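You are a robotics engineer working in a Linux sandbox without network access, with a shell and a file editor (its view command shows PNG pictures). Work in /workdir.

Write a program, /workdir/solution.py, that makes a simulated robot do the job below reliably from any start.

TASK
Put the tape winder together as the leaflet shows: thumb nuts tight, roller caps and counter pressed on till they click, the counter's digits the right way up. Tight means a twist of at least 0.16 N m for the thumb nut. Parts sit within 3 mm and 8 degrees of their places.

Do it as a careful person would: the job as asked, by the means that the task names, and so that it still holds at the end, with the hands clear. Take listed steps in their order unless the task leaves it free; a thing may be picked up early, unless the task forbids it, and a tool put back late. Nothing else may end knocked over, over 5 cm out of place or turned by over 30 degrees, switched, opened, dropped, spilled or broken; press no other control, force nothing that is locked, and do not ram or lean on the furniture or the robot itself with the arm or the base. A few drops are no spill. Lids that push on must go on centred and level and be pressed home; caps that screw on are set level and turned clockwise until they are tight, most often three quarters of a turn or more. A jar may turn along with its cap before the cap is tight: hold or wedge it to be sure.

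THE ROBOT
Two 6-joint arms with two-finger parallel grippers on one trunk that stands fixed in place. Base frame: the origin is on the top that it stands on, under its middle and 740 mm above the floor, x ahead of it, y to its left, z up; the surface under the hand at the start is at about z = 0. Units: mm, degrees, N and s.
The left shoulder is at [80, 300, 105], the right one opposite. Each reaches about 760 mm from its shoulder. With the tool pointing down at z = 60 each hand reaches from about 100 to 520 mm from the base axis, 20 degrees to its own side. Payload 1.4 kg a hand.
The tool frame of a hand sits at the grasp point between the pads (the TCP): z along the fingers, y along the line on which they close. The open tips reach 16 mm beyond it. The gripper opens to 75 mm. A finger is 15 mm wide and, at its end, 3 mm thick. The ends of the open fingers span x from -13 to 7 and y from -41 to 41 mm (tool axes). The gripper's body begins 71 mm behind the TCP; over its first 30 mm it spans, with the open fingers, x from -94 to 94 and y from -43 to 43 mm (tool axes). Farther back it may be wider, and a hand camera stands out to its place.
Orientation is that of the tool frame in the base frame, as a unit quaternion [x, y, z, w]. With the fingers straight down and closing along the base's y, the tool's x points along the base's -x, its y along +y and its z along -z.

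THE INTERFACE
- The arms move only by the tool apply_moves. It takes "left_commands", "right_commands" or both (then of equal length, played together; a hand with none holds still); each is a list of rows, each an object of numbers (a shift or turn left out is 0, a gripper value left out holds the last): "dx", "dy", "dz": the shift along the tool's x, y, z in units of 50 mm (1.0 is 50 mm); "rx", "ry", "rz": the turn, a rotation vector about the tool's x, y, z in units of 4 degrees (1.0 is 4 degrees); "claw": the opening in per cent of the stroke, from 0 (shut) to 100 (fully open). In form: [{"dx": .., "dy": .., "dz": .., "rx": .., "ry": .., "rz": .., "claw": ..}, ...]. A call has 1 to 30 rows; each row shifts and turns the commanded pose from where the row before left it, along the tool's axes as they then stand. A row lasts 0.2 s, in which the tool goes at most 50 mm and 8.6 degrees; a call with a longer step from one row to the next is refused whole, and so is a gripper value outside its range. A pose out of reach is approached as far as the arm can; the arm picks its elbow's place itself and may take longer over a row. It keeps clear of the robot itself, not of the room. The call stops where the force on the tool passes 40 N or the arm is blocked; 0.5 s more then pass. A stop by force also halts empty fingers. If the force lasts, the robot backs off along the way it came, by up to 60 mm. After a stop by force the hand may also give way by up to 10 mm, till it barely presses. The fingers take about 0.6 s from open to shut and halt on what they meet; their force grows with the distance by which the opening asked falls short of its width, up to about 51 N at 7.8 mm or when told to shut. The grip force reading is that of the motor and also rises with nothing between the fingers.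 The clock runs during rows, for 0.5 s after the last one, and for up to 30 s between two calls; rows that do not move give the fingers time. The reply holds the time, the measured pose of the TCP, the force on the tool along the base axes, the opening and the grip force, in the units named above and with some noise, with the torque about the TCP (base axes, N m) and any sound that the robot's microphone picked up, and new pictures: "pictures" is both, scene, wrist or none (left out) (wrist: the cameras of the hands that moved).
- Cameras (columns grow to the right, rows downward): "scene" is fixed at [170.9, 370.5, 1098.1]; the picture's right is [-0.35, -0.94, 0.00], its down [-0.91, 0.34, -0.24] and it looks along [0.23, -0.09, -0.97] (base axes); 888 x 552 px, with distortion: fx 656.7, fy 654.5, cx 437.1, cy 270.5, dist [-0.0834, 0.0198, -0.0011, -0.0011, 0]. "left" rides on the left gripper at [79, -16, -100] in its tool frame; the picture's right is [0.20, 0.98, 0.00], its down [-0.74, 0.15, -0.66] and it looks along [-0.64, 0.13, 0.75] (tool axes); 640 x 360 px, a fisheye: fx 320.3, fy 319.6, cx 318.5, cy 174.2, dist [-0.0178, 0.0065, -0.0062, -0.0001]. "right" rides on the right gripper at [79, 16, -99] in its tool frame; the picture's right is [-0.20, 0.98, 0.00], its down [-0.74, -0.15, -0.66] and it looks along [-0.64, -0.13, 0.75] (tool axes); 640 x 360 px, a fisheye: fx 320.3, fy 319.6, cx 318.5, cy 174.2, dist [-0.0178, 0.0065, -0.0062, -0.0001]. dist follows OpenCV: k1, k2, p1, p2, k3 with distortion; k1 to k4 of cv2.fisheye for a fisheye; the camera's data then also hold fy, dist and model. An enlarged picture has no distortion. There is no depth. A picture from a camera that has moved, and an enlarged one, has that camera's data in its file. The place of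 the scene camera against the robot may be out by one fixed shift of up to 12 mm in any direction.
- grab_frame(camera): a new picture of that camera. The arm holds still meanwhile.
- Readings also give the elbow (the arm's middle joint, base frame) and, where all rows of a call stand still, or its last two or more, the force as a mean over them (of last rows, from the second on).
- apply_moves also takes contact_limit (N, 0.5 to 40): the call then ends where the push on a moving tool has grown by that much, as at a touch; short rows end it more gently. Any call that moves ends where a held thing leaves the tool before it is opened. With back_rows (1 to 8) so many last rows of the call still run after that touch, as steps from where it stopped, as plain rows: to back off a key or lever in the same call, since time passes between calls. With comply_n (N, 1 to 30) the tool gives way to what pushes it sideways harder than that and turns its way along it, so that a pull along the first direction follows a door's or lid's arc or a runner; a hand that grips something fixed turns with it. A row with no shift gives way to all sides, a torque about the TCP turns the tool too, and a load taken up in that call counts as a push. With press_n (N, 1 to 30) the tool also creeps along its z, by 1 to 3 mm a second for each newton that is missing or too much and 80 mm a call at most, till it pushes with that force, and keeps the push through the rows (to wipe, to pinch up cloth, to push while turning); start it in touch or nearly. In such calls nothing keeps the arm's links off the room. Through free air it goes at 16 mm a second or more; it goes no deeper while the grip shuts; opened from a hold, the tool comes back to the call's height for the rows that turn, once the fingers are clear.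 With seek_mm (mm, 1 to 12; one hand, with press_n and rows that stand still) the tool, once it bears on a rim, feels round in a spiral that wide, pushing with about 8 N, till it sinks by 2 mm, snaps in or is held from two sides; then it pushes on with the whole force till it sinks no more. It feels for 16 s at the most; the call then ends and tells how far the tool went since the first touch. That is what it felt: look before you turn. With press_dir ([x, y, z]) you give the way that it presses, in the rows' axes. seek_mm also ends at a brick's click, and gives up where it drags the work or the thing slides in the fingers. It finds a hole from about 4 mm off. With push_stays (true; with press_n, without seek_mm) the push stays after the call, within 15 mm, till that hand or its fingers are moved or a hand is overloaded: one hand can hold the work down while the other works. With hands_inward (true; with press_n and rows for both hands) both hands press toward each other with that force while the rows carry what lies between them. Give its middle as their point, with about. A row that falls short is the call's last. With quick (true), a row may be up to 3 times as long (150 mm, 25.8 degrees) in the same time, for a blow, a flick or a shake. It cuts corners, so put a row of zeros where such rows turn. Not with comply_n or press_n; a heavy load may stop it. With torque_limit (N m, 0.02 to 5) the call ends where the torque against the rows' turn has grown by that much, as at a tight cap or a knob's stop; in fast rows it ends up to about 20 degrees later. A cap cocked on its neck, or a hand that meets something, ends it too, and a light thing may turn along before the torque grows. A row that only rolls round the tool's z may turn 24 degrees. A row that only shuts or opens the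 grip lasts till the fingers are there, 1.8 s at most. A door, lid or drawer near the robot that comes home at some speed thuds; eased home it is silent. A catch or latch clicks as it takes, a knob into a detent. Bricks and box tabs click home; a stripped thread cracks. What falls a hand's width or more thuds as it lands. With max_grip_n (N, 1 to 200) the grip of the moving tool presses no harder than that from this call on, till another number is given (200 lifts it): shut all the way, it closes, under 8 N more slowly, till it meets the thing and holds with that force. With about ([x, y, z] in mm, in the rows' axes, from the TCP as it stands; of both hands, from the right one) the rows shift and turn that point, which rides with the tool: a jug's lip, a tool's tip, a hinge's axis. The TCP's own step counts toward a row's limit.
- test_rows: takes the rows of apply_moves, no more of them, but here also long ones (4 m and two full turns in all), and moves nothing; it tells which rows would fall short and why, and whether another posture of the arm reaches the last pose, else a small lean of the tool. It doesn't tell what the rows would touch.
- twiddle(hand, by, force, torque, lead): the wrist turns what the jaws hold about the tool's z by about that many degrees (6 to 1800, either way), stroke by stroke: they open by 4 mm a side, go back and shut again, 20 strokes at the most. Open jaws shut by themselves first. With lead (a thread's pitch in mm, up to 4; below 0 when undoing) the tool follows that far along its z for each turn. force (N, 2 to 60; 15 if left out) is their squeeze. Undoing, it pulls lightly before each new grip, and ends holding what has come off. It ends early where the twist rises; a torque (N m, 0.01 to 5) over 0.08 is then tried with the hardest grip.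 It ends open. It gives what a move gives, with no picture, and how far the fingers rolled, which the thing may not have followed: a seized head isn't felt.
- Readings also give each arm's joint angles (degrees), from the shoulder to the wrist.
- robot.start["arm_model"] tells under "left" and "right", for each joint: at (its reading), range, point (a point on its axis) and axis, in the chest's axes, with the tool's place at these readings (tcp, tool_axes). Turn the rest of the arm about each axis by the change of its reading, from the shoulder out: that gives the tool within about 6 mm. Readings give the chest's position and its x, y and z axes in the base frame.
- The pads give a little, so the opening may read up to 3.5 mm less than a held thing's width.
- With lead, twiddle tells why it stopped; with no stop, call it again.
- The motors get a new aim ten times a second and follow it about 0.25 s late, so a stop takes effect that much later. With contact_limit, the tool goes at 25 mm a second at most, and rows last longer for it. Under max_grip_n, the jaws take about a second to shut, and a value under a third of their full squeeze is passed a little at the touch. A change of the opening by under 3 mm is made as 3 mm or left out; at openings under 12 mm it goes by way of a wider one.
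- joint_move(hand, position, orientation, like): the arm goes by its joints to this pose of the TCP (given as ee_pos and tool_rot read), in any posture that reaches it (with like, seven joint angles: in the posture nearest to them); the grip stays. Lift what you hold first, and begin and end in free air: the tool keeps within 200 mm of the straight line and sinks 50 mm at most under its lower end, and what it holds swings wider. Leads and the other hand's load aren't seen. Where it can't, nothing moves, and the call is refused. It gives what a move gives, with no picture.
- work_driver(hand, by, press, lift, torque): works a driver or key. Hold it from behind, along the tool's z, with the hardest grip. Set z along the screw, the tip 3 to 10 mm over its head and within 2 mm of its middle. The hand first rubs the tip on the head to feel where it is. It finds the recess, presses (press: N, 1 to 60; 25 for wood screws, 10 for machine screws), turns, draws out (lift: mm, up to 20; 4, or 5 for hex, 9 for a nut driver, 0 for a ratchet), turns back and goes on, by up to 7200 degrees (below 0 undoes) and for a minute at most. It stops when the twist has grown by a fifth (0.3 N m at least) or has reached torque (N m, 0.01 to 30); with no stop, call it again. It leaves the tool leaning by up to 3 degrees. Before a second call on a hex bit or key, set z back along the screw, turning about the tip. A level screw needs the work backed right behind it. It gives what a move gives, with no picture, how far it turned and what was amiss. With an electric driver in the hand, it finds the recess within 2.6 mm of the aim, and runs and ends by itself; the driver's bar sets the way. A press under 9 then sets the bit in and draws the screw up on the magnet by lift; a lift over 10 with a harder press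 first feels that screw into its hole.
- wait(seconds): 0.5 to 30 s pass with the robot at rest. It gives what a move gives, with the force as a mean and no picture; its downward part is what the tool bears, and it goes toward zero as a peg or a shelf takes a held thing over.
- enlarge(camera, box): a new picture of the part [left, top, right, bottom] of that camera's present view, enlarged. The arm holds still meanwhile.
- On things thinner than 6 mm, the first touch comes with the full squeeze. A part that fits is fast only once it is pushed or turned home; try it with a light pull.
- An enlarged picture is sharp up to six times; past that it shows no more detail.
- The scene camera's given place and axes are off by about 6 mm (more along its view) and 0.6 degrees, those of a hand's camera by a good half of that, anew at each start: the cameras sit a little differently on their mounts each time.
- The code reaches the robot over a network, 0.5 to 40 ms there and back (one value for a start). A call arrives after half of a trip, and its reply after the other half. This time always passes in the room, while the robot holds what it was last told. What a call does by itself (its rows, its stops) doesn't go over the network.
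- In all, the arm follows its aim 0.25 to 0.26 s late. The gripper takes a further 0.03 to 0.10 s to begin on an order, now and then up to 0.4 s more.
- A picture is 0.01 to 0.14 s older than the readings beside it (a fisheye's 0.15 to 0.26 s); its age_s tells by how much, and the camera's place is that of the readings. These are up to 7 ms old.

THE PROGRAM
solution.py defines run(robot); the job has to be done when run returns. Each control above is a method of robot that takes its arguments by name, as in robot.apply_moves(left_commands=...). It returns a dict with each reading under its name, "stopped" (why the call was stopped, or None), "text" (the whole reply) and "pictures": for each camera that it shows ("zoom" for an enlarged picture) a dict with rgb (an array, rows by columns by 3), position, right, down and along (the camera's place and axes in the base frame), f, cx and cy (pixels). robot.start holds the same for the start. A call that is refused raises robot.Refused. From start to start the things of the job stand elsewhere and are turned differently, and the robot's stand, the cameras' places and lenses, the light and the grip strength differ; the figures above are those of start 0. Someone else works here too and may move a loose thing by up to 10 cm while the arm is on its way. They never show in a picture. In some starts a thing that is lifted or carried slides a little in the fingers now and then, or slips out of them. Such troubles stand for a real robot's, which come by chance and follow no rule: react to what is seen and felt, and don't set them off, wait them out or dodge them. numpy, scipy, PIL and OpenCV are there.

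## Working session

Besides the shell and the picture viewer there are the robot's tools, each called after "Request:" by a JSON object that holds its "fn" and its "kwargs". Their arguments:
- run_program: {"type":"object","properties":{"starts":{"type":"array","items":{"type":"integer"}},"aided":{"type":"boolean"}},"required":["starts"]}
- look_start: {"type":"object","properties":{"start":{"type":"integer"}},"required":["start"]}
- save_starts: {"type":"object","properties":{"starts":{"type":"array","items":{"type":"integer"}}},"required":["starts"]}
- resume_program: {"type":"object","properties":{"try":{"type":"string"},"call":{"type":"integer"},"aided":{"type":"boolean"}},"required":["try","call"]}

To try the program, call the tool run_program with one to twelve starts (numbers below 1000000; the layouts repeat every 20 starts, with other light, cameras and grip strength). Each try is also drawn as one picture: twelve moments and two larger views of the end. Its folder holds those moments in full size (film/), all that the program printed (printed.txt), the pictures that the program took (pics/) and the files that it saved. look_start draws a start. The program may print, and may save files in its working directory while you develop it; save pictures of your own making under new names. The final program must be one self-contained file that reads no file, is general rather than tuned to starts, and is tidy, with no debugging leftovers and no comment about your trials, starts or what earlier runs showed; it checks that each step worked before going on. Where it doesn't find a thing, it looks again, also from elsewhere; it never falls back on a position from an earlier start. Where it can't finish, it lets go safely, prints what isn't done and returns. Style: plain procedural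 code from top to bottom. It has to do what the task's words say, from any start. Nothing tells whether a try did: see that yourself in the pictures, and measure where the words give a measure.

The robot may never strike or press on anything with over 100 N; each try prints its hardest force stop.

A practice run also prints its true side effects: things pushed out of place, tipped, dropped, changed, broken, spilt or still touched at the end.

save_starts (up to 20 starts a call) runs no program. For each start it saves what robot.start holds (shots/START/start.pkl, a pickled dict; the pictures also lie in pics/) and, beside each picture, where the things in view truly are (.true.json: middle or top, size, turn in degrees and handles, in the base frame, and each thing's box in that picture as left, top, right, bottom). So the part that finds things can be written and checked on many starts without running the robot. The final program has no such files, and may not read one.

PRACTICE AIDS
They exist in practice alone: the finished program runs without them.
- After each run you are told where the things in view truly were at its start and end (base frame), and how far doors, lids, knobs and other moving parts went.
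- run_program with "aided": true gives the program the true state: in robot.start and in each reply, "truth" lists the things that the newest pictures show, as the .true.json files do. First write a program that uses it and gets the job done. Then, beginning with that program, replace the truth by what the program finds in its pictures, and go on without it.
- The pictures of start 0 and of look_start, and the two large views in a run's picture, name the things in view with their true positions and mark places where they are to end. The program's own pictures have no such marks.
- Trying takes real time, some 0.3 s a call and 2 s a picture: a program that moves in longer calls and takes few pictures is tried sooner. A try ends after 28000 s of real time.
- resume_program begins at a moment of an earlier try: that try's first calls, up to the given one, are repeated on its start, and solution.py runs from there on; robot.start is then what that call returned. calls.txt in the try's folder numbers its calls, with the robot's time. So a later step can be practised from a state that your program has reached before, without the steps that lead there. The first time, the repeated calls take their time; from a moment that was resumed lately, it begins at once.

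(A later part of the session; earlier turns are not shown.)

```bash
cd /workdir; cat src/p1.py src/p2.py
```

```text
"""Puts the tape winder together with the left arm, guided by its hand camera.

Poses are 4x4 matrices in the robot's base frame; lengths are in mm, angles in degrees.
"""
from functools import lru_cache
from types import SimpleNamespace

import cv2
import numpy as np
from scipy.optimize import least_squares
from scipy.spatial import ConvexHull
from scipy.spatial.transform import Rotation

S = SimpleNamespace()


class Trouble(Exception):
    """A step did not work."""


class Stop(Trouble):
    """The robot ended a move early."""


def note(*words):
    pass


# ---------------------------------------------------------------- poses

def shift(x, y, z):
    T = np.eye(4)
    T[:3, 3] = x, y, z
    return T


def turn(axis, angle):
    c, s = np.cos(np.radians(angle)), np.sin(np.radians(angle))
    i, j = (axis + 1) % 3, (axis + 2) % 3
    T = np.eye(4)
    T[i, i], T[i, j], T[j, i], T[j, j] = c, -s, s, c
    return T


def twist(x):
    T = shift(*x[:3])
    T[:3, :3] = cv2.Rodrigues(np.radians(np.array(x[3:], float)))[0]
    return T


def untwist(T):
    return np.r_[T[:3, 3], Rotation.from_matrix(T[:3, :3]).as_rotvec(degrees=True)]


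def inv(T):
    return np.linalg.inv(T)


def apply(T, points):
    return np.asarray(points, float) @ T[:3, :3].T + T[:3, 3]


def wrap(angle):
    return (angle + 180) % 360 - 180


def angle_between(A, B):
    return np.linalg.norm(untwist(inv(A) @ B)[3:])


def heading(v):
    return np.degrees(np.arctan2(v[1], v[0]))


def lean(T):
    return np.degrees(np.arccos(np.clip(T[2, 2], -1, 1)))


def upright(T):
    return shift(*T[:3, 3]) @ turn(2, heading(T[:3, 0]))


def apart(A, B):
    return np.hypot(*(A[:2, 3] - B[:2, 3]))


# ---------------------------------------------------------------- the arm's model

SHOULDER = np.array([60, 300, 105.1])
DOWN = np.diag([-1.0, 1, -1, 1])
JOINT_ZERO = np.array([0, 0, 90, 90, 90, 0])
JOINT_LOW = np.array([-140, -80, 24, -80, 10, -112])
JOINT_HIGH = np.array([140, 110, 168, 79, 170, 112])
LINKS = [shift(*SHOULDER), shift(20, 0, 0), shift(0, 0, 264), shift(245, 0, 60), shift(0, 0, -74), np.eye(4)]
AXES = [(2, -1), (1, 1), (1, 1), (1, 1), (0, 1), (2, 1)]
FLANGE_TO_TOOL = shift(-44, 0, -166.3) @ DOWN
CAMERA_CORNERS = [(x, y, z) for x, z in ((95, -84), (63, -113), (111, -103), (79, -132)) for y in (-42, 10)]
BODY_CORNERS = [(x, y, z) for x in (-94, 10) for y in (-45, 45) for z in (-71, -130)]
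MASSES = [(1, 1.4, (0, 0, 132)), (2, 1.0, (122, 0, 30)), (2, 0.6, (245, 0, 60)), (5, 1.2, (-6, 0, -46))]


def link_poses(q):
    T, poses = np.eye(4), []
    for link, (axis, sign), angle in zip(LINKS, AXES, q - JOINT_ZERO):
        T = T @ link @ turn(axis, sign * angle)
        poses.append(T)
    return poses


def forward(q):
    return link_poses(q)[-1] @ FLANGE_TO_TOOL


def inverse(T):
    """The joint angles for a pose of the tool, or None if it is too far."""
    wrist = T @ inv(FLANGE_TO_TOOL)
    q1 = -heading(wrist[:3, 3] - SHOULDER)
    wrist = turn(2, q1) @ shift(*-SHOULDER) @ wrist
    pitch = np.degrees(np.arctan2(wrist[0, 2], wrist[2, 2]))
    q5 = np.degrees(np.arcsin(np.clip(-wrist[1, 2], -1, 1)))
    q6 = np.degrees(np.arctan2(wrist[1, 0], wrist[1, 1]))
    x, _, z = wrist[:3, 3] - (20, 0, 0) + 74 * turn(1, pitch)[:3, 2]
    span, upper, fore = np.hypot(x, z), 264, np.hypot(245, 60)
    if not 50 < span < upper + fore:
        return None
    q2 = np.degrees(np.arctan2(x, z) - np.arccos((upper**2 + span**2 - fore**2) / (2 * upper * span)))
    q3 = 180 - np.degrees(np.arccos((upper**2 + fore**2 - span**2) / (2 * upper * fore)) + np.arctan2(245, 60))
    return np.array([q1, q2, q3, pitch - q2 - q3, q5, q6]) + JOINT_ZERO


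def joint_torques(q, pushes):
    """The torques (N m) on the joints from forces (N) at points on the links."""
    poses, torques = link_poses(q), np.zeros(6)
    axes = np.array([sign * T[:3, axis] for T, (axis, sign) in zip(poses, AXES)])
    origins = np.array([T[:3, 3] for T in poses])
    for link, force, point in pushes:
        moments = np.cross(apply(poses[link], point) - origins, force) / 1000
        torques[:link + 1] += (moments * axes).sum(1)[:link + 1]
    return torques


def weights(q):
    return joint_torques(q, [(link, (0, 0, -9.81 * mass), point) for link, mass, point in MASSES])


def true_pose(q):
    """Where the tool truly is at these joint readings."""
    return forward(q + S.offset + S.flex * weights(q))


def readings_for(T):
    """The joint readings at which the tool is truly at T, or None if that would stretch the elbow, bend the wrist to
    its stop or bring the camera too near the arm's own foot."""
    q = inverse(T)
    if q is None or (q < JOINT_LOW).any() or (q > JOINT_HIGH).any():
        return None
    q = q - S.offset - S.flex * weights(q - S.offset - S.flex * weights(q))
    clear = all(radius(corner) > (102 if corner[2] < 45 else 64) or corner[2] > 170
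                for corner in apply(forward(q), CAMERA_CORNERS))
    return q if clear and q[2] > JOINT_LOW[2] + 3 and q[3] < JOINT_HIGH[3] + 2 else None


def hand_pose(point, yaw, tilt, side=0):
    """The tool at a point, facing along yaw, with its fingers tilted that way from straight down."""
    return shift(*point) @ turn(2, yaw) @ turn(0, side) @ turn(1, -tilt) @ DOWN


def bearing(point):
    return heading(point[:2] - SHOULDER[:2])


def radius(point):
    return np.hypot(*(point[:2] - SHOULDER[:2]))


def polar(angle, distance, z):
    return np.array([SHOULDER[0] + distance * np.cos(np.radians(angle)),
                     SHOULDER[1] + distance * np.sin(np.radians(angle)), z])


# ---------------------------------------------------------------- shapes

def ring(x, y, z, r):
    """Points along an edge, each with the edge's direction."""
    count = int(np.clip(4 * r, 16, 72))
    a = np.arange(count) * 2 * np.pi / count
    return np.c_[x + r * np.cos(a), y + r * np.sin(a), np.full(count, z), -np.sin(a), np.cos(a), np.zeros(count)]


def line(p, q, count):
    p, q = np.array(p, float), np.array(q, float)
    along = (np.arange(count)[:, None] + 1) / (count + 1)
    return np.c_[p + along * (q - p), np.tile((q - p) / np.linalg.norm(q - p), (count, 1))]


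def rectangle(x, y, z, half_x, half_y, count):
    c = [(x + i * half_x, y + j * half_y, z) for i, j in ((-1, -1), (1, -1), (1, 1), (-1, 1))]
    return np.vstack([line(c[i - 1], c[i], count) for i in range(4)])


def solid(points):
    """The planes round the convex hull of the points."""
    return np.unique(ConvexHull(points).equations.round(5), axis=0)


def box(x, y, half_x, half_y, z0, z1):
    return solid([(x + i * half_x, y + j * half_y, z) for i in (-1, 1) for j in (-1, 1) for z in (z0, z1)])


def shape(edges=(), rods=(), solids=()):
    """A shape has sharp edges, round rods whose outline depends on the view, and solids that hide things."""
    return SimpleNamespace(edges=list(edges), rods=list(rods), solids=list(solids))


def rod(p, q, r, count):
    return np.c_[line(p, q, count), np.full(count, r)]


def post(x, y, r, z0, z1):
    return rod((x, y, z0), (x, y, z1), r, int(min(z1 - z0, 16)))


def turned(profile, x=0, y=0, skip=None):
    """A round shape from the (radius, height) corners of its profile, from the bottom up."""
    form = shape([ring(x, y, z, r) for i, (r, z) in enumerate(profile) if i != skip])
    a = np.arange(20) * np.pi / 10
    for (r0, z0), (r1, z1) in zip(profile, profile[1:]):
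        if z1 > z0:
            form.solids.append(solid([(x + r * np.cos(t), y + r * np.sin(t), z)
                                      for r, z in ((r0, z0), (r1, z1)) for t in a]))
        if r0 == r1 and z1 > z0 + 4:
            form.rods.append(post(x, y, r0, z0, z1))
    return form


def rounded_box(half_x, half_y, height, r, count):
    corners = np.array([(i * (half_x - r), j * (half_y - r), z) for i in (-1, 1) for j in (-1, 1) for z in (r, height - r)])
    ways = np.array([(i, j, k) for i in (-1, 0, 1) for j in (-1, 0, 1) for k in (-1, 0, 1) if i or j or k])
    ways = ways / np.linalg.norm(ways, axis=1, keepdims=True)
    planes = np.c_[ways, -(corners @ ways.T).max(0) - r]
    rods = [rod(p, q, r, count) for p in corners for q in corners if (q >= p).all() and (q - p > 15).sum() == (q > p).sum() == 1]
    return shape([], rods, [planes])


def outline(form, eye):
    """All edges of a shape, with the sides of its rods as seen from the eye."""
    edges = list(form.edges)
    if form.rods:
        points, along, r = np.hsplit(np.vstack(form.rods), [3, 6])
        to_eye = np.cross(np.cross(along, eye - points), along)
        distance = np.maximum(np.linalg.norm(to_eye, axis=1, keepdims=True), r)
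        aside = np.cross(along, to_eye) * np.sqrt(1 - (r / distance)**2)
        edges += [np.c_[points + r / distance * (to_eye * r / distance + side * aside), along] for side in (-1, 1)]
    return np.vstack(edges)


def outer_points(form):
    return outline(form, np.array([600, 400, 800]))[:, :3]


def hidden(points, eye, solids, grow):
    """Which points lie behind one of the solids, grown by a margin, as seen from the eye."""
    result = np.zeros(len(points), bool)
    for planes in solids:
        a = points @ planes[:, :3].T + planes[:, 3] - grow
        b = planes[:, :3] @ eye + planes[:, 3] - grow
        t = a / np.where(a == b, 1e-9, a - b)
        enter = np.where(a > 0, np.where(b > 0, 2, t), 0).max(1)
        leave = np.where(b > 0, t, 1).min(1)
        result |= leave > enter
    return result


def distance_to(points, solids):
    """A lower bound of each point's distance from the solids."""
    return np.min([(points @ planes[:, :3].T + planes[:, 3]).max(1) for planes in solids], axis=0)


SPINDLES = [(-86, 20), (86, 20)]
PINS = [(-62, -58), (0, -40), (62, -58)]
SOCKET = (0, 31)
KNOB = (37, 0)


def base_shape():
    form = rounded_box(135, 80, 14, 2.7, 36)
    for x, y in SPINDLES:
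        form.edges += [ring(x, y, 17.1, 13.85), ring(x, y, 57.5, 5), ring(x, y, 67.1, 3)]
        form.rods += [post(x, y, 5, 19, 56), post(x, y, 4, 60, 66)]
        form.solids += turned([(5, 14), (5, 57.5), (4, 57.5), (4, 66.5)], x, y).solids
    for x, y in PINS:
        form.edges += [ring(x, y, 17.1, 6.9), ring(x, y, 51.9, 1.8)]
        form.rods += [post(x, y, 3, 19, 41), post(x, y, 3, 42, 50.5)]
        form.solids += turned([(3, 14), (3, 51)], x, y).solids
    for z in (14, 21.85):
        form.edges += [rectangle(*SOCKET, z, 24.55, 20.85, 10), rectangle(*SOCKET, z, 20.5, 16.8, 10)]
    for side in (-1, 1):
        form.solids += [box(side * 22.5, SOCKET[1], 2, 20.85, 13, 21.85),
                        box(0, SOCKET[1] + side * 18.8, 24.5, 2.05, 13, 21.85)]
    return form


@lru_cache(64)
def finger_shape(gap):
    """The two fingers in the tool's frame."""
    corners = np.array([(7, 0, 16), (7.25, 2.8, 17.2), (7.5, 7.7, -11.1), (7.7, 25, -53), (-5.8, 0, 16),
                        (-43.6, 1.8, -27.6), (-5.8, 2.8, 17.2), (-30, 7.7, -11.1), (7.5, 1, -11.1),
                        (7.7, 3, -53), (-62, 3, -53), (-62, 25, -53), (-30, 1, -11.1)])
    form = shape()
    for side in (-1, 1):
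        c = corners * (1, side, 1) + (0, side * gap / 2, 0)
        form.edges += [line(c[1], c[2], 14), line(c[2], c[3], 16), line(c[0], c[1], 3)]
        if gap > (30 if side > 0 else 60):
            form.edges += [line(c[4], c[5], 16), line(c[0], c[4], 6)]
        form.solids += [solid(c[[0, 1, 2, 4, 6, 7, 8, 12]]), solid(c[[2, 3, 5, 7, 8, 9, 10, 11, 12]])]
    return form


def counter_shape():
    form = rounded_box(20, 16, 34.1, 2.3, 20)
    form.edges += [rectangle(0, -6.5, 34.2, 17.1, 7.5, 16), ring(10.1, 8.5, 34.1, 4.1)]
    form.solids += turned([(4.1, 33), (4.1, 36.5)], 10.1, 8.5).solids
    return form


def flange_shape(height):
    return turned([(5.4, 0), (45, 0), (45, 3), (12, 3), (12, height), (5.4, height)])


def crank_shape():
    form, knob = flange_shape(16), turned([(5, 3), (5, 14), (3, 16)], *KNOB)
    return shape(form.edges + knob.edges, form.rods + knob.rods, form.solids + knob.solids)


def kind(form, reach, height, grip_z, squeeze, colour, patch, leans, keyed=False):
    """A kind of part: how far it spreads and how high it is, at what height and how hard the fingertips take it,
    its colour at a patch of points on its upper side, how far it may lean after a fall, and whether it matters which
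    way it faces."""
    return SimpleNamespace(form=form, reach=reach, height=height, grip_z=grip_z, squeeze=squeeze,
                           colour=np.array(colour, float), patch=patch[:, :3], leans=leans, keyed=keyed)


KINDS = {
    'counter': kind(counter_shape(), 26, 37, 14, 40, (150, 150, 148), rectangle(-6, 9, 33, 9, 3, 5),
                    (18, 90, 180), True),
    'lower flange': kind(flange_shape(20), 45, 20, 6.5, 30, (155, 155, 150), ring(0, 0, 3, 38), (8, 16, 26)),
    'full roll': kind(turned([(12.65, 0), (29, 0), (29, 20), (14.55, 20), (12.65, 20)]), 29, 20, 6, 20, (42, 42, 42),
                      ring(0, 0, 20, 23), (12, 25, 90)),
    'empty core': kind(turned([(12.6, 0), (17, 0), (17, 20), (12.6, 20)]), 17, 20, 5, 10, (165, 115, 70), ring(0, 0, 19, 15),
                       (22, 90)),
    'upper flange': kind(flange_shape(16), 45, 16, 5.5, 30, (35, 70, 150), ring(0, 0, 3, 30), (8, 16, 26)),
    'crank flange': kind(crank_shape(), 45, 16, 5.5, 30, (160, 35, 30), ring(0, 0, 3, 26), (8, 16, 26), True),
    'thumb nut': kind(turned([(4, 0), (8.2, 0), (8.2, 6.9), (15, 6.9), (15, 16), (13, 18)]), 15, 18, 6, 20, (48, 48, 48),
                      ring(0, 0, 16, 9), (22, 45, 90, 180)),
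    'guide roller': kind(turned([(3.43, 0), (10, 0), (10, 24), (3.43, 24)]), 10, 24, 7, 20, (205, 205, 195), ring(0, 0, 23, 7),
                         (45, 90)),
    'roller cap': kind(turned([(3, 0.63), (7.8, 0.63), (8, 1.5), (8, 12), (6, 14)], skip=2), 8, 14, 3, 35, (205, 170, 35),
                       ring(0, 0, 13, 4), (45, 90, 180)),
}
BASE = base_shape()
PLATE_COLOUR, TRAY_COLOURS = np.array([72.0, 105, 85]), np.array([(67.0, 98, 114), (146, 148, 108)])
TRAY_FLOOR, RIM_HEIGHT, PLATE_HEIGHT = 4, 12, 14
THREAD_PITCH, TIGHT = 1.25, 0.4


# ---------------------------------------------------------------- moving

FRICTION = np.array([0.3, 0.6, 0.55, 0.55, 0.45, 0.4])
BACKLASH = np.array([0.17, 0.09, 0.02, 0.02, 0.07, 0.05])
STIFFNESS = np.array([1.4, 1.4, 1.4, 0.175, 0.175, 0.175])
RUN_UP = np.array([0.6, 0.6, 0, 1.1, 0, 0])
ROW_UNITS = np.repeat([50, 4], 3)
ROW_GRAIN = np.repeat([0.1, 0.02], 3)
DETOURS = sorted(((inward, tilt) for inward in range(-150, 300, 10) for tilt in range(0, 57, 4)),
                 key=lambda detour: abs(detour[0]) + 6 * detour[1])
HAND_SOLIDS = [solid(CAMERA_CORNERS), solid(BODY_CORNERS), box(40, -16, 40, 12, -130, -105)]


def take_in(reply):
    """Keeps a reply's readings, less the backlash that the motors have taken up."""
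    q = np.delete(reply['left_joint angles'], 2)
    finer = forward(q)
    finer[:3, 3] = reply['left_ee_pos']
    if q[2] > 35:
        q = inverse(finer)
    S.q = q if S.aim is None else q - BACKLASH * np.clip((S.aim - q) / FRICTION, -1, 1)
< truncated lines 387-397 >
.../ ROW_UNITS).tolist()))


def command(aims, step=25, **options):
    """Leads the commanded joint angles through the aims, in rows of at most step mm."""
    rows = []
    for aim in aims:
        length = max(np.linalg.norm((forward(aim) - forward(S.aim))[:3, 3]), 3 * np.abs(aim - S.aim).sum())
        rows += [row_towards(forward(q)) for q in np.linspace(S.aim, aim, int(length / step) + 2)[1:]]
        S.aim = aim
    for first in range(0, len(rows), 30):
        take_in(S.robot.apply_moves(left_commands=rows[first:first + 30], **options))
        if S.reply['stopped']:
            S.aim, S.command = S.q, forward(S.q)
            raise Stop(S.reply['stopped'])
        if 'out of reach' in S.reply['text']:
            S.aim = S.q
            anchor()
            raise Trouble('the arm fell short')


def steer(goals, step=25, pause=True, push=None, **options):
    """Takes the joints through the goals, leading each by its friction, and by what it needs for the fingertips to
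    push with a force."""
    aims, last = [], S.q
    for goal in goals:
        ways, last = goal - last, goal
        aim = goal + (FRICTION + BACKLASH) * np.clip(ways / 0.25, -1, 1)
        aims += [aim if push is None else aim + lead_for(goal, push, (0, 0, 16))] * (1 + pause)
    command(aims + aims[-1:] * (not pause), step, **options)


def anchor():
    """Gives the commanded pose anew, since rows are relative and stops shift it."""
    T = forward(S.aim)
    try:
        take_in(S.robot.joint_move(hand='left', position=T[:3, 3].tolist(), like=np.insert(S.aim, 2, 0).tolist(),
                                   orientation=Rotation.from_matrix(T[:3, :3]).as_quat().tolist()))
        S.command = T
    except S.robot.Refused:
        note('REFUSED')
        pass


def lead_for(q, force, point):
    """How far the soft joints must be led for a point of the tool to push with a force."""
    return joint_torques(q, [(5, force, apply(FLANGE_TO_TOOL, point))]) / STIFFNESS


def set_claw(gap, force=200):
    """Opens or shuts the fingers to a gap."""
    row = {'claw': float(np.clip(gap / 75 * 100, 0, 100))}
    take_in(S.robot.apply_moves(left_commands=[row, {'dx': 0}], max_grip_n=force))


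def need(T):
    q = readings_for(T)
    if q is None:
        raise Trouble('a place is out of reach')
    return q


def room_between(T, points, solids, thing):
    """How far a body at T, given by its outer points and its solids, stays from a thing."""
    to_thing = inv(thing.pose) @ T
    return min(distance_to(apply(to_thing, points), thing.form.solids).min(),
               distance_to(apply(inv(to_thing), outer_points(thing.form)[::2]), solids).min())


def clearance(T, gap, but=None):
    """How far the hand at T stays from the table and from the known things. The fingers, whose place is known
    better, may come closer."""
    corners, fingers = np.array(CAMERA_CORNERS + BODY_CORNERS), finger_shape(round(gap))
    room = apply(T, corners)[:, 2].min() - RIM_HEIGHT
    for thing in S.things:
        if thing is not S.held and thing is not but:
            if apart(thing.pose, T) < thing.reach + 190:
                room = min(room, room_between(T, corners, HAND_SOLIDS, thing))
            if apart(thing.pose, T) < thing.reach + 100:
                room = min(room, 3 * room_between(T, outer_points(fingers), fingers.solids, thing))
    return room


def way_clearance(T):
    """How far the hand at T and what it holds stay from everything."""
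    room = clearance(T, S.gap)
    if S.held:
        pose, points = T @ S.grip, outer_points(S.held.form)[::2]
        room = min([room, apply(pose, points)[:, 2].min() - RIM_HEIGHT] +
                   [room_between(pose, points, S.held.form.solids, thing) for thing in S.things
                    if thing is not S.held and apart(thing.pose, pose) < thing.reach + 90])
    return room


def raised(T, z):
    """The readings for T lifted to a height, and drawn in or tilted as far as that needs."""
    angle, distance = bearing(T[:3, 3]), radius(T[:3, 3])
    attitude = turn(2, -angle) @ shift(*-T[:3, 3]) @ T
    for inward, tilt in DETOURS:
        place = shift(*polar(angle, distance - inward, max(z, T[2, 3])))
        q = readings_for(place @ turn(2, angle) @ turn(1, -tilt) @ attitude)
        if q is not None:
            return q
    raise Trouble('the hand cannot rise there')


def rise(height):
    steer([raised(S.tool, S.tool[2, 3] + z) for z in np.linspace(0, height, int(height / 15) + 2)[1:]], pause=False)


def travel(T):
    """Moves the tool through free air to about T, over whatever is in the way."""
    goal = need(T)
    margin = min(22, way_clearance(S.tool) - 1, way_clearance(T) - 1)
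    for z in (None, 70, 90, 110, 130, 160, 200):
        stops = [S.q] + [raised(P, z) for P in (S.tool, T) if z and P[2, 3] < z] + [goal]
        way = [q for a, b in zip(stops, stops[1:]) for q in np.linspace(a, b, int(np.abs(b - a).max() / 2.5) + 2)[1:]]
        if all(way_clearance(true_pose(q)) > margin for q in way):
            break
    steer(stops[1:])
    anchor()


# ---------------------------------------------------------------- seeing

def project(picture, points):
    """The pixels of points that are given in the base frame."""
    x, y, z = np.moveaxis(apply(picture.view, points), -1, 0)
    if picture.dist is None:
        scale = 1 / np.maximum(z, 1e-3)
    else:
        r = np.hypot(x, y) + 1e-9
        angle = np.arctan2(r, z)
        scale = angle * np.polyval(np.r_[picture.dist[::-1], 1], np.minimum(angle**2, 1.7)) / r
    return np.stack([picture.fx * x * scale + picture.cx, picture.fy * y * scale + picture.cy], -1)


def sample(image, pixels):
    flat = pixels.reshape(-1, 2).astype(np.float32)
    grid = np.resize(flat, (len(flat) // 1000 + 1, 1000, 2))
    values = cv2.remap(image, grid, None, cv2.INTER_LINEAR, borderMode=cv2.BORDER_REPLICATE)
    return values.reshape(-1, image.shape[2])[:len(flat)].reshape(pixels.shape[:-1] + (-1,))


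def in_frame(picture, pixels, margin=4):
    return ((pixels > margin) & (pixels < np.array(picture.image.shape[1::-1]) - 1 - margin)).all(-1)


def place_camera(picture, tool):
    picture.tool = tool
    picture.view = inv(tool @ S.mount)
    picture.eye = (tool @ S.mount)[:3, 3]
    return picture


def as_picture(data):
    picture = SimpleNamespace(image=cv2.GaussianBlur(data['rgb'].astype(np.float32), (0, 0), 0.7),
                              fx=data['f'], fy=data.get('fy', data['f']), cx=data['cx'], cy=data['cy'],
                              dist=data.get('dist'), q=S.q, fingers=finger_shape(round(S.gap, 1)))
    return place_camera(picture, S.tool)


def box_picture(left, top, right, bottom):
    return as_picture(S.robot.enlarge(camera='left', box=[float(left), float(top), float(right), float(bottom)])
                      ['pictures']['zoom'])


def wide_picture():
    return box_picture(110, 0, 530, 150)


def close_picture(points, margin=12):
    """An enlarged picture that shows these points."""
    pixels = project(place_camera(S.lens, S.tool), points)
    middle = np.clip((pixels.min(0) + pixels.max(0)) / 2, (60, 30), (580, 330))
    half = np.clip(np.abs(pixels - middle).max(0) + margin, 45, 190)
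    return box_picture(*np.maximum(middle - half, 0), *np.minimum(middle + half, (640, 360)))


def past_fingers(picture, points, margin):
    to_tool = inv(picture.tool)
    return ~hidden(apply(to_tool, points), apply(to_tool, picture.eye), picture.fingers.solids, margin)


def unhidden(picture, points, but=None):
    """Which points are hidden neither by the fingers nor by a known thing."""
    free = past_fingers(picture, points, 0.3 if but is S.held else 1.5)
    for thing in S.things:
        pose = picture.tool @ S.grip if thing is S.held else thing.pose
        if thing is not but and np.linalg.norm(pose[:3, 3] - points.mean(0)) < 300:
            free &= ~hidden(apply(inv(pose), points), apply(inv(pose), picture.eye), thing.form.solids, 1.0)
    return free


def visible_edges(picture, thing, T):
    eye = apply(inv(T), picture.eye)
    edges = outline(thing.form, eye)
    edges = edges[in_frame(picture, project(picture, apply(T, edges[:, :3])))]
    edges = edges[~hidden(edges[:, :3], eye, thing.form.solids, -0.3)]
    return edges[unhidden(picture, apply(T, edges[:, :3]), thing)] if len(edges) else edges


def edge_pixels(picture, T, edges):
    """The pixels of edge points, and the unit normals of the edges there."""
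    pixels = project(picture, apply(T, edges[..., :3]))
    along = project(picture, apply(T, edges[..., :3] + 0.05 * edges[..., 3:])) - pixels
    along /= np.linalg.norm(along, axis=-1, keepdims=True) + 1e-12
    return pixels, along[..., ::-1] * (1, -1)


def steps_across(picture, pixels, normals, reach):
    """Where the picture has steps along each normal, and how clear they are."""
    offsets = np.arange(-reach - 1, reach + 1.01, 0.5)
    grid = pixels[:, None] + offsets[:, None] * normals[:, None]
    sideways = (normals[:, ::-1] * (-1, 1))[:, None]
    colours = sum(sample(picture.image, grid + k * sideways) for k in (-1.2, 0, 1.2)) / 3
    change = colours[:, 2:] - colours[:, :-2]
    size = np.sqrt(change.mean(2)**2 + 3 * change.var(2))
    before, here, after = size[:, :-2], size[:, 1:-1], size[:, 2:]
    where = offsets[2:-2] + 0.25 * (before - after) / np.minimum(before - 2 * here + after, -1e-6)
    contrast = here / (0.03 * colours.mean(2)[:, 2:-2] + 1.2)
    peak = (here > before) & (here >= after)
    return peak * where, peak * contrast**2 / (contrast**2 + 2) * np.sqrt(np.minimum(contrast, 9))


def fit_edges(pictures, edges_of, expected, spread, reaches, T):
    """The pose near the expected one at which a shape's edges lie on the pictures' edges, and the share that do."""
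    share = 0
    for reach in reaches:
        views = []
        for picture in pictures:
            edges = edges_of(picture, T)
            if len(edges):
                pixels, normals = edge_pixels(picture, T, edges)
                steps = steps_across(picture, pixels, normals, int(np.ceil(1.5 * reach)))
                views.append((picture, edges[:, :3], pixels, normals, *steps))
        if sum(len(view[1]) for view in views) < 12:
            return T, 0
        for turn_number in range(4):
            sigma = max(0.6 * reach * 0.8**turn_number, 0.6)
            H = np.diag(1 / np.square(spread))
            b = -H @ untwist(inv(expected) @ T)
            nudged = [T] + [T @ twist(0.01 * unit) for unit in np.eye(6)]
            hits = []
            for picture, points, pixels, normals, where, clear in views:
                across = np.array([((project(picture, apply(P, points)) - pixels) * normals).sum(1) for P in nudged])
                J = (across[1:] - across[0]).T / 0.01
                misses = where - across[0][:, None]
                merit = clear * np.exp(-0.5 * (misses / sigma)**2)
                best = np.arange(len(points)), merit.argmax(1)
                weight = np.minimum(merit[best], 1) / (1 + (misses[best] / (0.6 * sigma))**2) / (2 * sigma**2)
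                H += J.T @ (J * weight[:, None])
                b += J.T @ (weight * misses[best])
                hits.append((np.abs(misses[best]) < max(1.2, 0.6 * reach)) & (clear[best] > 0.4))
            T = T @ twist(np.linalg.solve(H, b))
            share = np.concatenate(hits).mean()
    return T, share


def swing_onto_edges(picture, thing, T, span):
    """Moves a pose across the view, by up to span degrees, to where its edges agree best with the picture."""
    edges = visible_edges(picture, thing, T)
    if not len(edges):
        return T
    normals = edge_pixels(picture, T, edges)[1]
    ticks = np.linspace(-span, span, 25)
    swings = [inv(picture.view) @ turn(0, a) @ turn(1, b) @ picture.view @ T for a in ticks for b in ticks]
    pixels = np.array([project(picture, apply(P, edges[:, :3])) for P in swings])
    blur = np.clip(0.55 * picture.fx * np.radians(span / 12), 1.2, 4)
    agreement = sample(edge_directions(picture.image, blur), pixels) * -doubled(*normals.T)
    return swings[(agreement.sum(-1) * in_frame(picture, pixels)).sum(-1).argmax()]


def fit_thing(picture, thing, expected, spread, slack):
    """Fits a thing whose edges may lie up to slack mm from where they are expected. A doubtful fit is tried again
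    from the best place within that slack."""
    distance = np.linalg.norm(picture.eye - expected[:3, 3])
    scale = picture.fx / distance

    def fit(start, slack):
        first, last = np.clip(slack * scale, 3, 45), max(2, 0.45 * scale)
        reaches = np.geomspace(first, last, 3 + int(first > 4 * last) + int(first > 8 * last))
        return fit_edges([picture], lambda picture, T: visible_edges(picture, thing, T), expected, spread, reaches, start)

    best = fit(expected, slack)
    if best[1] < 0.85:
        other = fit(swing_onto_edges(picture, thing, expected, np.degrees(1.5 * slack / distance)), 0.5 * slack)
        best = other if other[1] > best[1] + 0.03 else best
    return best


def edge_directions(image, blur):
    """The direction of the edge at each pixel, as the cosine and sine of twice its angle; zero where there is none."""
    image = cv2.GaussianBlur(image, (0, 0), blur)
    gx, gy = cv2.Sobel(image, -1, 1, 0) / 8, cv2.Sobel(image, -1, 0, 1) / 8
    floor = 3 * ((0.02 * image.mean(2) + 1) / blur)**2
    doubled = np.dstack([(gy * gy - gx * gx).sum(2), (-2 * gx * gy).sum(2)])
    return doubled / ((gx * gx + gy * gy).sum(2) + floor)[..., None]


def doubled(x, y):
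    return np.stack([x * x - y * y, 2 * x * y], -1)


def colour_gap(colours, wanted):
    """How unlike the wanted colour these are, with little weight on brightness; under 1 is alike."""
    ratio = np.log((colours * S.balance + 12) / (wanted + 12))
    return np.hypot(ratio.std(-1) / (0.15 + 0.15 * np.log(wanted + 12).std()), ratio.mean(-1) / 0.6)


def view_from_above(picture, middle, half, z, step):
    """The picture laid out on a level plane round a middle: the plane's points, their colours, and which are seen."""
    ticks = np.arange(-half, half, step)
    points = np.stack(np.broadcast_arrays(middle[0] + ticks[None], middle[1] + ticks[:, None], z), -1)
    pixels = project(picture, points)
    return points, sample(picture.image, pixels), in_frame(picture, pixels)


def middle_of_view(picture):
    ray = inv(picture.view)[:3, :3] @ (0, -0.4, 1)
    return picture.eye - ray * picture.eye[2] / ray[2]


def correlate(image, points, values, step):
    """For each cell, the mean of the image at the points round it, times their values."""
    cells = np.round(points[:, :2] / step).astype(int)
    half = np.abs(cells).max()
    kernel = np.zeros((2 * half + 1, 2 * half + 1), np.float32)
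    np.add.at(kernel, (cells[:, 1] + half, cells[:, 0] + half), values / len(cells))
    return cv2.filter2D(image.astype(np.float32), -1, kernel, borderType=cv2.BORDER_CONSTANT)
```

```bash
cd /workdir; sed -n 15,40p src/p2.py; cat src/p3.py src/p4.py
```

```text
def take_in(reply):
    """Keeps a reply's readings, less the backlash that the motors have taken up."""
    q = np.delete(reply['left_joint angles'], 2)
    finer = forward(q)
    finer[:3, 3] = reply['left_ee_pos']
    if q[2] > 35:
        q = inverse(finer)
    S.q = q if S.aim is None else q - BACKLASH * np.clip((S.aim - q) / FRICTION, -1, 1)
    S.tool = true_pose(S.q)
    S.gap = reply['left_finger_gap']
    S.clicked |= 'snap' in reply['text']
    S.reply = reply


def row_towards(T):
    """The row that takes the commanded pose to T, in the finest steps that the robot takes."""
    x = np.round(untwist(inv(S.command) @ T) / ROW_GRAIN) * ROW_GRAIN
    S.command = S.command @ twist(x)
    return dict(zip(('dx', 'dy', 'dz', 'rx', 'ry', 'rz'), (x / ROW_UNITS).tolist()))


def command(aims, step=25, **options):
    """Leads the commanded joint angles through the aims, in rows of at most step mm."""
    rows = []
    for aim in aims:
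        length = max(np.linalg.norm((forward(aim) - forward(S.aim))[:3, 3]), 3 * np.abs(aim - S.aim).sum())

# ---------------------------------------------------------------- finding the camera, the base and the arm's errors

def park_right_arm():
    """Draws the idle right hand back from the work."""
    position = np.array(S.reply['right_ee_pos'])
    axes = Rotation.from_quat(S.reply['right_tool_rot']).as_matrix()
    way = np.array([210, -330, max(position[2], 150)]) - position
    count = int(np.linalg.norm(way) / 25) + 1
    row = dict(zip(('dx', 'dy', 'dz'), (axes.T @ way / count / 50).tolist()))
    take_in(S.robot.apply_moves(right_commands=[row] * count))


def calibrate_camera():
    """Finds how the camera sits on the hand from pictures of the fingers."""
    pictures = []
    for gap in (9, 41, 75):
        set_claw(gap)
        pictures.append(place_camera(box_picture(190, 80, 450, 280), np.eye(4)))

    def edges_of(picture, T):
        edges = np.vstack(picture.fingers.edges)
        return edges[in_frame(picture, project(picture, apply(T, edges[:, :3])))]

    T, share = fit_edges(pictures, edges_of, np.eye(4), (3, 3, 3, 0.35, 0.35, 0.35),
                         (45, 35, 25, 16, 10, 6, 4, 3, 2), np.eye(4))
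    note('fingers', untwist(T), share)
    if share > 0.6:
        S.mount = inv(T) @ S.mount
    return share > 0.6


def best_rectangle(points, votes, half_x, half_y):
    """The pose at which a rectangle covers the most votes in a view from above, and their mean there."""
    cells = np.array([(x, y, 0) for x in range(2 - half_x, half_x, 4) for y in range(2 - half_y, half_y, 4)])
    scores = np.array([correlate(votes, apply(turn(2, yaw), cells), 1, 4) for yaw in range(0, 180, 3)])
    yaw, row, column = np.unravel_index(scores.argmax(), scores.shape)
    return shift(*points[row, column, :2], 0) @ turn(2, 3 * yaw), scores.max()


def guess_base(picture):
    """Rough poses of the base from the green of its plate, both ways round."""
    points, colours, seen = view_from_above(picture, middle_of_view(picture), 380, 13, 4)
    logs = np.log((colours + 8) / (np.percentile(colours[seen], 70, axis=0) + 8))
    green = seen & (logs[..., 1] - logs[..., 0] > 0.17) & (logs[..., 1] - logs[..., 2] > 0.02)
    T, score = best_rectangle(points, green - 0.4 * (seen & ~green & (logs.mean(-1) > -0.8)), 135, 80)
    return [T, T @ turn(2, 180)] if score > 0.3 else []


def place_base(T):
    S.base.pose = T
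    for thing in S.things:
        if thing.seat is not None:
            thing.pose = T @ thing.seat


def find_base(picture):
    """The base's pose in a picture, with no knowledge of where it was, or None."""
    fits = []
    for guess in guess_base(picture):
        place_base(guess)
        T, _ = fit_thing(picture, S.base, guess, (30, 30, 30, 6, 6, 6), 20)
        fits.append(fit_thing(picture, S.base, T, (30, 30, 30, 6, 6, 6), 8))
    note('base guesses', [share for _, share in fits])
    T, share = max(fits, key=lambda fit: fit[1], default=(None, 0))
    return T if share > 0.55 else None


def search_base():
    """Looks round for the base and returns the picture that shows it."""
    for angle, distance, z, tilt in ((0, 250, 200, 20), (-15, 210, 190, 16), (15, 320, 220, 25), (-40, 250, 200, 20),
                                     (40, 250, 200, 20), (0, 370, 220, 28)):
        travel(hand_pose(polar(angle, distance, z), angle, tilt))
        picture = wide_picture()
        T = find_base(picture)
        if T is not None:
            place_base(T)
            return picture
    raise Trouble('the winder base was not found')


def fit_arm(sightings):
    """Fits the joints' offsets and flex, and the base's pose, to sightings of the base from several postures."""
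    first = true_pose(sightings[0][0]) @ sightings[0][1]
    level = shift(*first[:2, 3], 0) @ turn(2, heading(first[:3, 0]))
    loads = [weights(q) for q, _ in sightings]
    usual_flex = np.array([0, 0.09, 0.08, 0.6, 0.5, 0])
    spread = np.r_[1e-3, [4] * 5, 1e-3, 0.05, 0.1, 0.5, 0.7, 1e-3, 40, 40, 3, 0.02, 0.02, 10, [0.15] * 3, [0.3] * 3]

    def misfit(x):
        x = x * spread
        to_base, mount = inv(level @ twist(x[12:18])), twist(x[18:])
        return np.concatenate([untwist(to_base @ forward(q + x[:6] + (usual_flex + x[6:12]) * load) @ mount @ seen)
                               / (0.5, 0.5, 0.4, 0.1, 0.1, 0.15) for (q, seen), load in zip(sightings, loads)])

    result = least_squares(lambda x: np.r_[misfit(x), x], np.zeros(24), loss='soft_l1', f_scale=2, max_nfev=25)
    x = result.x * spread
    S.offset, S.flex, S.base.pose = x[:6], usual_flex + x[6:12], level @ twist(x[12:18])
    S.tool = true_pose(S.q)
    note('arm', len(sightings), x[:12], 'rms', misfit(result.x).reshape(-1, 6).std(0)) if len(sightings) > 10 else 0
    return twist(x[18:])


def pose_looking_at(point, yaw, tilt, distance):
    """The tool's pose from which the camera sees the point at a distance, well clear of the fingers."""
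    T = hand_pose((0, 0, 0), yaw, tilt)
    return shift(*(point - apply(T @ S.mount, distance * np.array([0, -0.42, 0.91])))) @ T


def calibrate_arm():
    """Looks at the base from many postures to learn how far the joint readings are from the truth."""
    loose = (10, 10, 10, 3, 3, 3)
    picture = search_base()
    sightings = [(picture.q, inv(picture.tool) @ S.base.pose)]
    fit_arm(sightings)
    for x, yaw, tilt, distance in ((0, 0, 20, 260), (40, -35, 15, 240), (-40, -45, 32, 250), (-50, 0, 40, 230),
                                   (-40, 40, 30, 230), (30, 45, 18, 230), (70, 10, 5, 200), (60, -60, 20, 210),
                                   (-60, -15, 20, 200), (0, 15, 35, 280)):
        point = apply(S.base.pose, (x, 0, 20))
        T = pose_looking_at(point, bearing(point) + yaw, tilt, distance)
        travel(true_pose(raised(T, 125)))
        picture = wide_picture()
        T = swing_onto_edges(picture, S.base, S.base.pose, 6 if len(sightings) < 5 else 2)
        T, share = fit_thing(picture, S.base, T, loose, 7)
        if share > 0.55:
            sightings.append((picture.q, inv(picture.tool) @ T))
            mount = fit_arm(sightings)
    if len(sightings) < 6:
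        raise Trouble('the base was not seen well enough to guide the arm')
    S.mount = mount @ S.mount
    note(len(sightings), 'base', untwist(S.base.pose))
    S.things.append(S.base)
    plate = apply(T, [(x, y, PLATE_HEIGHT) for x in range(-120, 121, 10) for y in range(-70, 71, 10)])
    pixels = project(picture, plate)
    S.balance = PLATE_COLOUR / np.median(sample(picture.image, pixels[in_frame(picture, pixels)]), axis=0)


def begin(robot):
    vars(S).clear()
    S.robot, S.held, S.started, S.things, S.trays, S.clicked = robot, None, None, [], {}, False
    S.aim, S.offset, S.flex, S.bias, S.balance = None, np.zeros(6), np.zeros(6), np.zeros(6), np.ones(3)
    S.base = SimpleNamespace(name='winder base', form=BASE, reach=157, pose=np.eye(4), seat=None)
    take_in(robot.start)
    S.aim, S.command = S.q, forward(S.q)
    camera = robot.start['pictures']['left']
    seat = shift(*camera['position'])
    seat[:3, :3] = Rotation.from_matrix(np.c_[camera['right'], camera['down'], camera['along']]).as_matrix()
    S.mount = inv(S.tool) @ seat
    S.lens = as_picture(camera)
    park_right_arm()
    travel(true_pose(raised(hand_pose(S.tool[:3, 3], bearing(S.tool[:3, 3]), 20), 200)))
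    for angle in (25, 50, -20, 0):
        travel(hand_pose(polar(angle, 250, 200), angle, 20))
        if calibrate_camera():
            return
    raise Trouble('the fingers were not seen clearly')


# ---------------------------------------------------------------- finding the parts

def new_part(name, pose, share):
    return SimpleNamespace(name=name, pose=pose, seat=None, share=share, **vars(KINDS[name]))


def colour_misfit(picture, part, T):
    """How unlike its kind a part at T is in colour."""
    points = apply(T, part.patch)
    pixels = project(picture, points)
    seen = in_frame(picture, pixels) & unhidden(picture, points, part)
    return np.median(colour_gap(sample(picture.image, pixels[seen]), part.colour)) if seen.mean() > 0.3 else 9


def middle(part):
    return apply(part.pose, (0, 0, part.height / 2))


def lowest(form, T):
    return apply(T, outer_points(form))[:, 2].min()


def resting_poses(name, angle, floors):
    """The ways in which a kind of part can rest on floors, leaning by an angle."""
    sort, square = KINDS[name], name == 'counter'
    turns = [turn(2, way) @ turn(1, angle) @ turn(2, spin)
             for way in range(0, 360, 12 if square or 45 <= angle <= 90 else 40 if angle % 180 else 360)
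             for spin in range(0, 360, 90 if square and angle % 180 else 360)]
    return [shift(0, 0, floor - lowest(sort.form, T)) @ T for T in turns for floor in floors]


def along_sight(picture, points, z):
    """Where the lines of sight through the points pass a height."""
    rays = points - picture.eye
    return picture.eye + rays * (z - picture.eye[2]) / rays[..., 2:]


def sighted_at(picture, point, sort, T):
    """A pose moved sideways till the middle of the part's upper side is in line with a point."""
    centre = apply(T, (0, 0, sort.patch[0, 2]))
    return shift(*along_sight(picture, point, centre[2]) - centre) @ T


def guess_parts(picture, name, poses):
    """Parts of a kind at rough poses, the likeliest first. Tile by tile of the view from above, the picture is
    compared with the colour and the edges that each of the given poses would show there."""
    sort, guesses = KINDS[name], []
    level, step = TRAY_FLOOR + sort.patch[0, 2], 1.25 if sort.reach < 40 else 2
    for tile in middle_of_view(picture) + [(x, y, level) for x in range(-240, 241, 120) for y in range(-240, 241, 120)]:
        points, colours, seen = view_from_above(picture, tile, 70 + 1.5 * sort.reach, level, step)
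        seen[seen] = past_fingers(picture, points[seen], 3)
        inner = seen & (np.abs(points - tile).max(-1) < 61)
        alike = seen & (colour_gap(colours, sort.colour) < 1.3)
        directions = edge_directions(colours, 0.9) * seen[..., None]
        for pose in poses if (inner & alike).sum() > 20 else []:
            T = sighted_at(picture, tile, sort, pose)
            eye = apply(inv(T), picture.eye)
            edges = outline(sort.form, eye)
            edges = edges[~hidden(edges[:, :3], eye, sort.form.solids, -0.3)]
            spots, ends, patch = (along_sight(picture, apply(T, p), level) - tile
                                  for p in (edges[:, :3], edges[:, :3] + 0.1 * edges[:, 3:], sort.patch))
            along = doubled(*((ends - spots) / np.linalg.norm(ends - spots + 1e-9, axis=1, keepdims=True)).T[:2])
            score = sum(correlate(directions[..., k], spots, along[:, k], step) for k in (0, 1))
            score *= correlate(alike, patch, 1, step) > 0.55
            peaks = inner & (score > 0.2) & (score == cv2.dilate(score, np.ones((15, 15))))
            guesses += [(value, point, pose) for value, point in zip(score[peaks], points[peaks])]
    guesses.sort(key=lambda guess: -guess[0])
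    parts = [new_part(name, sighted_at(picture, point, sort, pose), value) for value, point, pose in guesses[:200]]
    return [part for part in parts if is_new(part)]


def fit_loose(picture, part, leeway, tipping, slack):
    """Fits a loose part whose height and lean are known so well. A crank is also tried with its knob turned to the
    darkest place."""
    spread = (max(leeway, 5), max(leeway, 5), leeway, tipping, tipping, 6 if part.keyed else 0.01)
    fits = [fit_thing(picture, part, part.pose if tipping > 1 else upright(part.pose), spread, slack)]
    if part.name == 'crank flange':
        knob = post(*KNOB, 0, 4, 16)[:, :3]
        T = min((fits[0][0] @ turn(2, yaw) for yaw in range(0, 360, 2)),
                key=lambda T: sample(picture.image, project(picture, apply(T, knob))).mean())
        fits += [fit_thing(picture, part, T @ turn(2, yaw), spread, 2) for yaw in (0, -8, 8)]
    return max(fits, key=lambda fit: fit[1])


def over_plate(T):
    return (np.abs(apply(inv(S.base.pose), T[:3, 3])[:2]) < (135, 80)).all()


def over_leaflet(T):
    x, y, _ = apply(inv(S.base.pose), T[:3, 3])
    return abs(x) < 300 and y > 215


def spot_parts(picture, name):
    """The upright parts of a kind that a picture shows on the trays, each with the share of its edges that are seen."""
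    tried = []
    for part in guess_parts(picture, name, resting_poses(name, 0, [TRAY_FLOOR])):
        if len(tried) < 8 and all(apart(part.pose, other.pose) > part.reach for other in tried if other.share > 0.8):
            part.pose, part.share = fit_loose(picture, part, 2, 0.2, 2.5)
            tried.append(part)
    return [part for part in tried if part.share > 0.55 and colour_misfit(picture, part, part.pose) < 1.2]


def examine(guesses):
    """Takes a close picture of a place, fits the best guesses for each way of resting there, and returns the one
    that explains most of the picture's edges, or None."""
    picture = close_picture(apply(guesses[0].pose, outer_points(guesses[0].form)), 25)
    tried, fits = [], []
    for part in guesses:
        alike = [T for T in tried if abs(lean(T) - lean(part.pose)) < 1]
        if len(alike) < (8 if part.keyed else 4) and all(angle_between(T, part.pose) > 20 or apart(T, part.pose) > 6
                                                        for T in alike):
            tried.append(part.pose)
            part.pose, part.share = fit_loose(picture, part, 15, 6, 3.5)
            note('   stray?', part.name, middle(part), 'lean', lean(tried[-1]), lean(part.pose), part.share, len(visible_edges(picture, part, part.pose)), colour_misfit(picture, part, part.pose))
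            if part.share > 0.55 and colour_misfit(picture, part, part.pose) < 1.5 and is_new(part):
                fits.append(part)
    return max(fits, default=None, key=lambda part: (part.share - 0.45 + 0.05 * (lean(part.pose) < 4)) *
               len(visible_edges(picture, part, part.pose))**0.5)


def spot_stray(picture, name):
    """A part of a kind that is not known yet, however it lies, or None."""
    sort, found = KINDS[name], []
    floors = (3, 22, 45) if sort.reach > 27 else (7,) if name == 'counter' else (7, 40)
    guesses = sorted((part for angle in (0, *sort.leans)
                      for part in guess_parts(picture, name, resting_poses(name, angle, floors))), key=lambda part: -part.share)
    for _ in range(3):
        if guesses and not any(part and part.share > 0.75 for part in found):
            spots = along_sight(picture, np.array([middle(part) for part in guesses]), 10)
            here = np.linalg.norm(spots - spots[0], axis=1) < sort.reach
            found.append(examine([part for part, near in zip(guesses, here) if near]))
            guesses = [part for part, near in zip(guesses, here) if not near]
    return max(filter(None, found), default=None, key=lambda part: part.share)


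def is_new(part):
    """Whether a part is none of the known ones, nor a drawing on the leaflet."""
    if over_leaflet(part.pose) or middle(part)[2] < -5:
        return False
    return all(np.linalg.norm(middle(part) - middle(other)) > 0.6 * part.reach for other in S.things[1:])


def look_towards(point, distance=290):
    """Brings the camera over a point, or as near to that as the arm can, and takes a wide picture."""
    least = np.interp(radius(point), (300, 700), (14, 33))
    poses = [pose_looking_at(point, bearing(point), tilt, distance) for tilt in np.arange(least, max(least, 26) + 1, 3)]
    travel(true_pose(raised(next((T for T in poses if readings_for(T) is not None), poses[0]), 130)))
    return wide_picture()


def known(name):
    return [thing for thing in S.things if thing.name == name]


def forget(part):
    S.things = [thing for thing in S.things if thing is not part]


def tray_views():
    return apply(S.base.pose, [(-285, 40, 0), (285, 20, 0), (-285, 120, 0), (285, 110, 0)])


def find_tray(picture, side):
    """Updates the pose of the left or right tray from its colour."""
    points, colours, seen = view_from_above(picture, middle_of_view(picture), 300, 8, 4)
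    seen[seen] = unhidden(picture, points[seen])
    votes = seen * (1.5 * (colour_gap(colours, TRAY_COLOURS[side]) < (0.9, 0.6)[side]) - 0.5)
    S.trays[side], score = best_rectangle(points, votes, 122, 122)
    note('tray', untwist(S.trays[side]), score)


def off_rims(points):
    """How far points lie beside the trays' rims."""
    return np.min([np.abs(np.abs(apply(inv(T), points)[..., :2]).max(-1) - 119) - 5 for T in S.trays.values()], axis=0)


def survey():
    """Looks for the parts on both sides of the base, and keeps the best seen where there seem to be too many."""
    for number, point in enumerate(tray_views()):
        picture = look_towards(point)
        found = [part for name in KINDS for part in spot_parts(picture, name)]
        for part in sorted(found, key=lambda part: -part.share - part.reach / 200):
            if all(apart(part.pose, other.pose) > 0.8 * (part.reach + other.reach) for other in S.things[1:]):
                S.things.append(part)
                note('found', part.name, part.pose[:3, 3], heading(part.pose[:3, 0]), part.share)
                if len(known(part.name)) > sum(job.name == part.name for job in JOBS):
                    forget(min(known(part.name), key=lambda other: other.share))
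        if number < 2:
            find_tray(picture, number)


def search(name, near):
    """Looks for one more part of a kind: near a point first, then on the trays and all round the base."""
    around = apply(S.base.pose, [(x, y, 0) for x, y in ((0, 0), (-130, 130), (130, 130), (200, -120), (0, -150),
                                                        (-200, -150), (420, 60), (-380, -100))])
    for point in [near] + sorted([*tray_views(), *around], key=lambda point: np.linalg.norm(point - near)):
        part = spot_stray(look_towards(np.r_[point[:2], 0]), name)
        if part:
            S.things.append(part)
            return
    raise Trouble('a ' + name + ' was not found')
```

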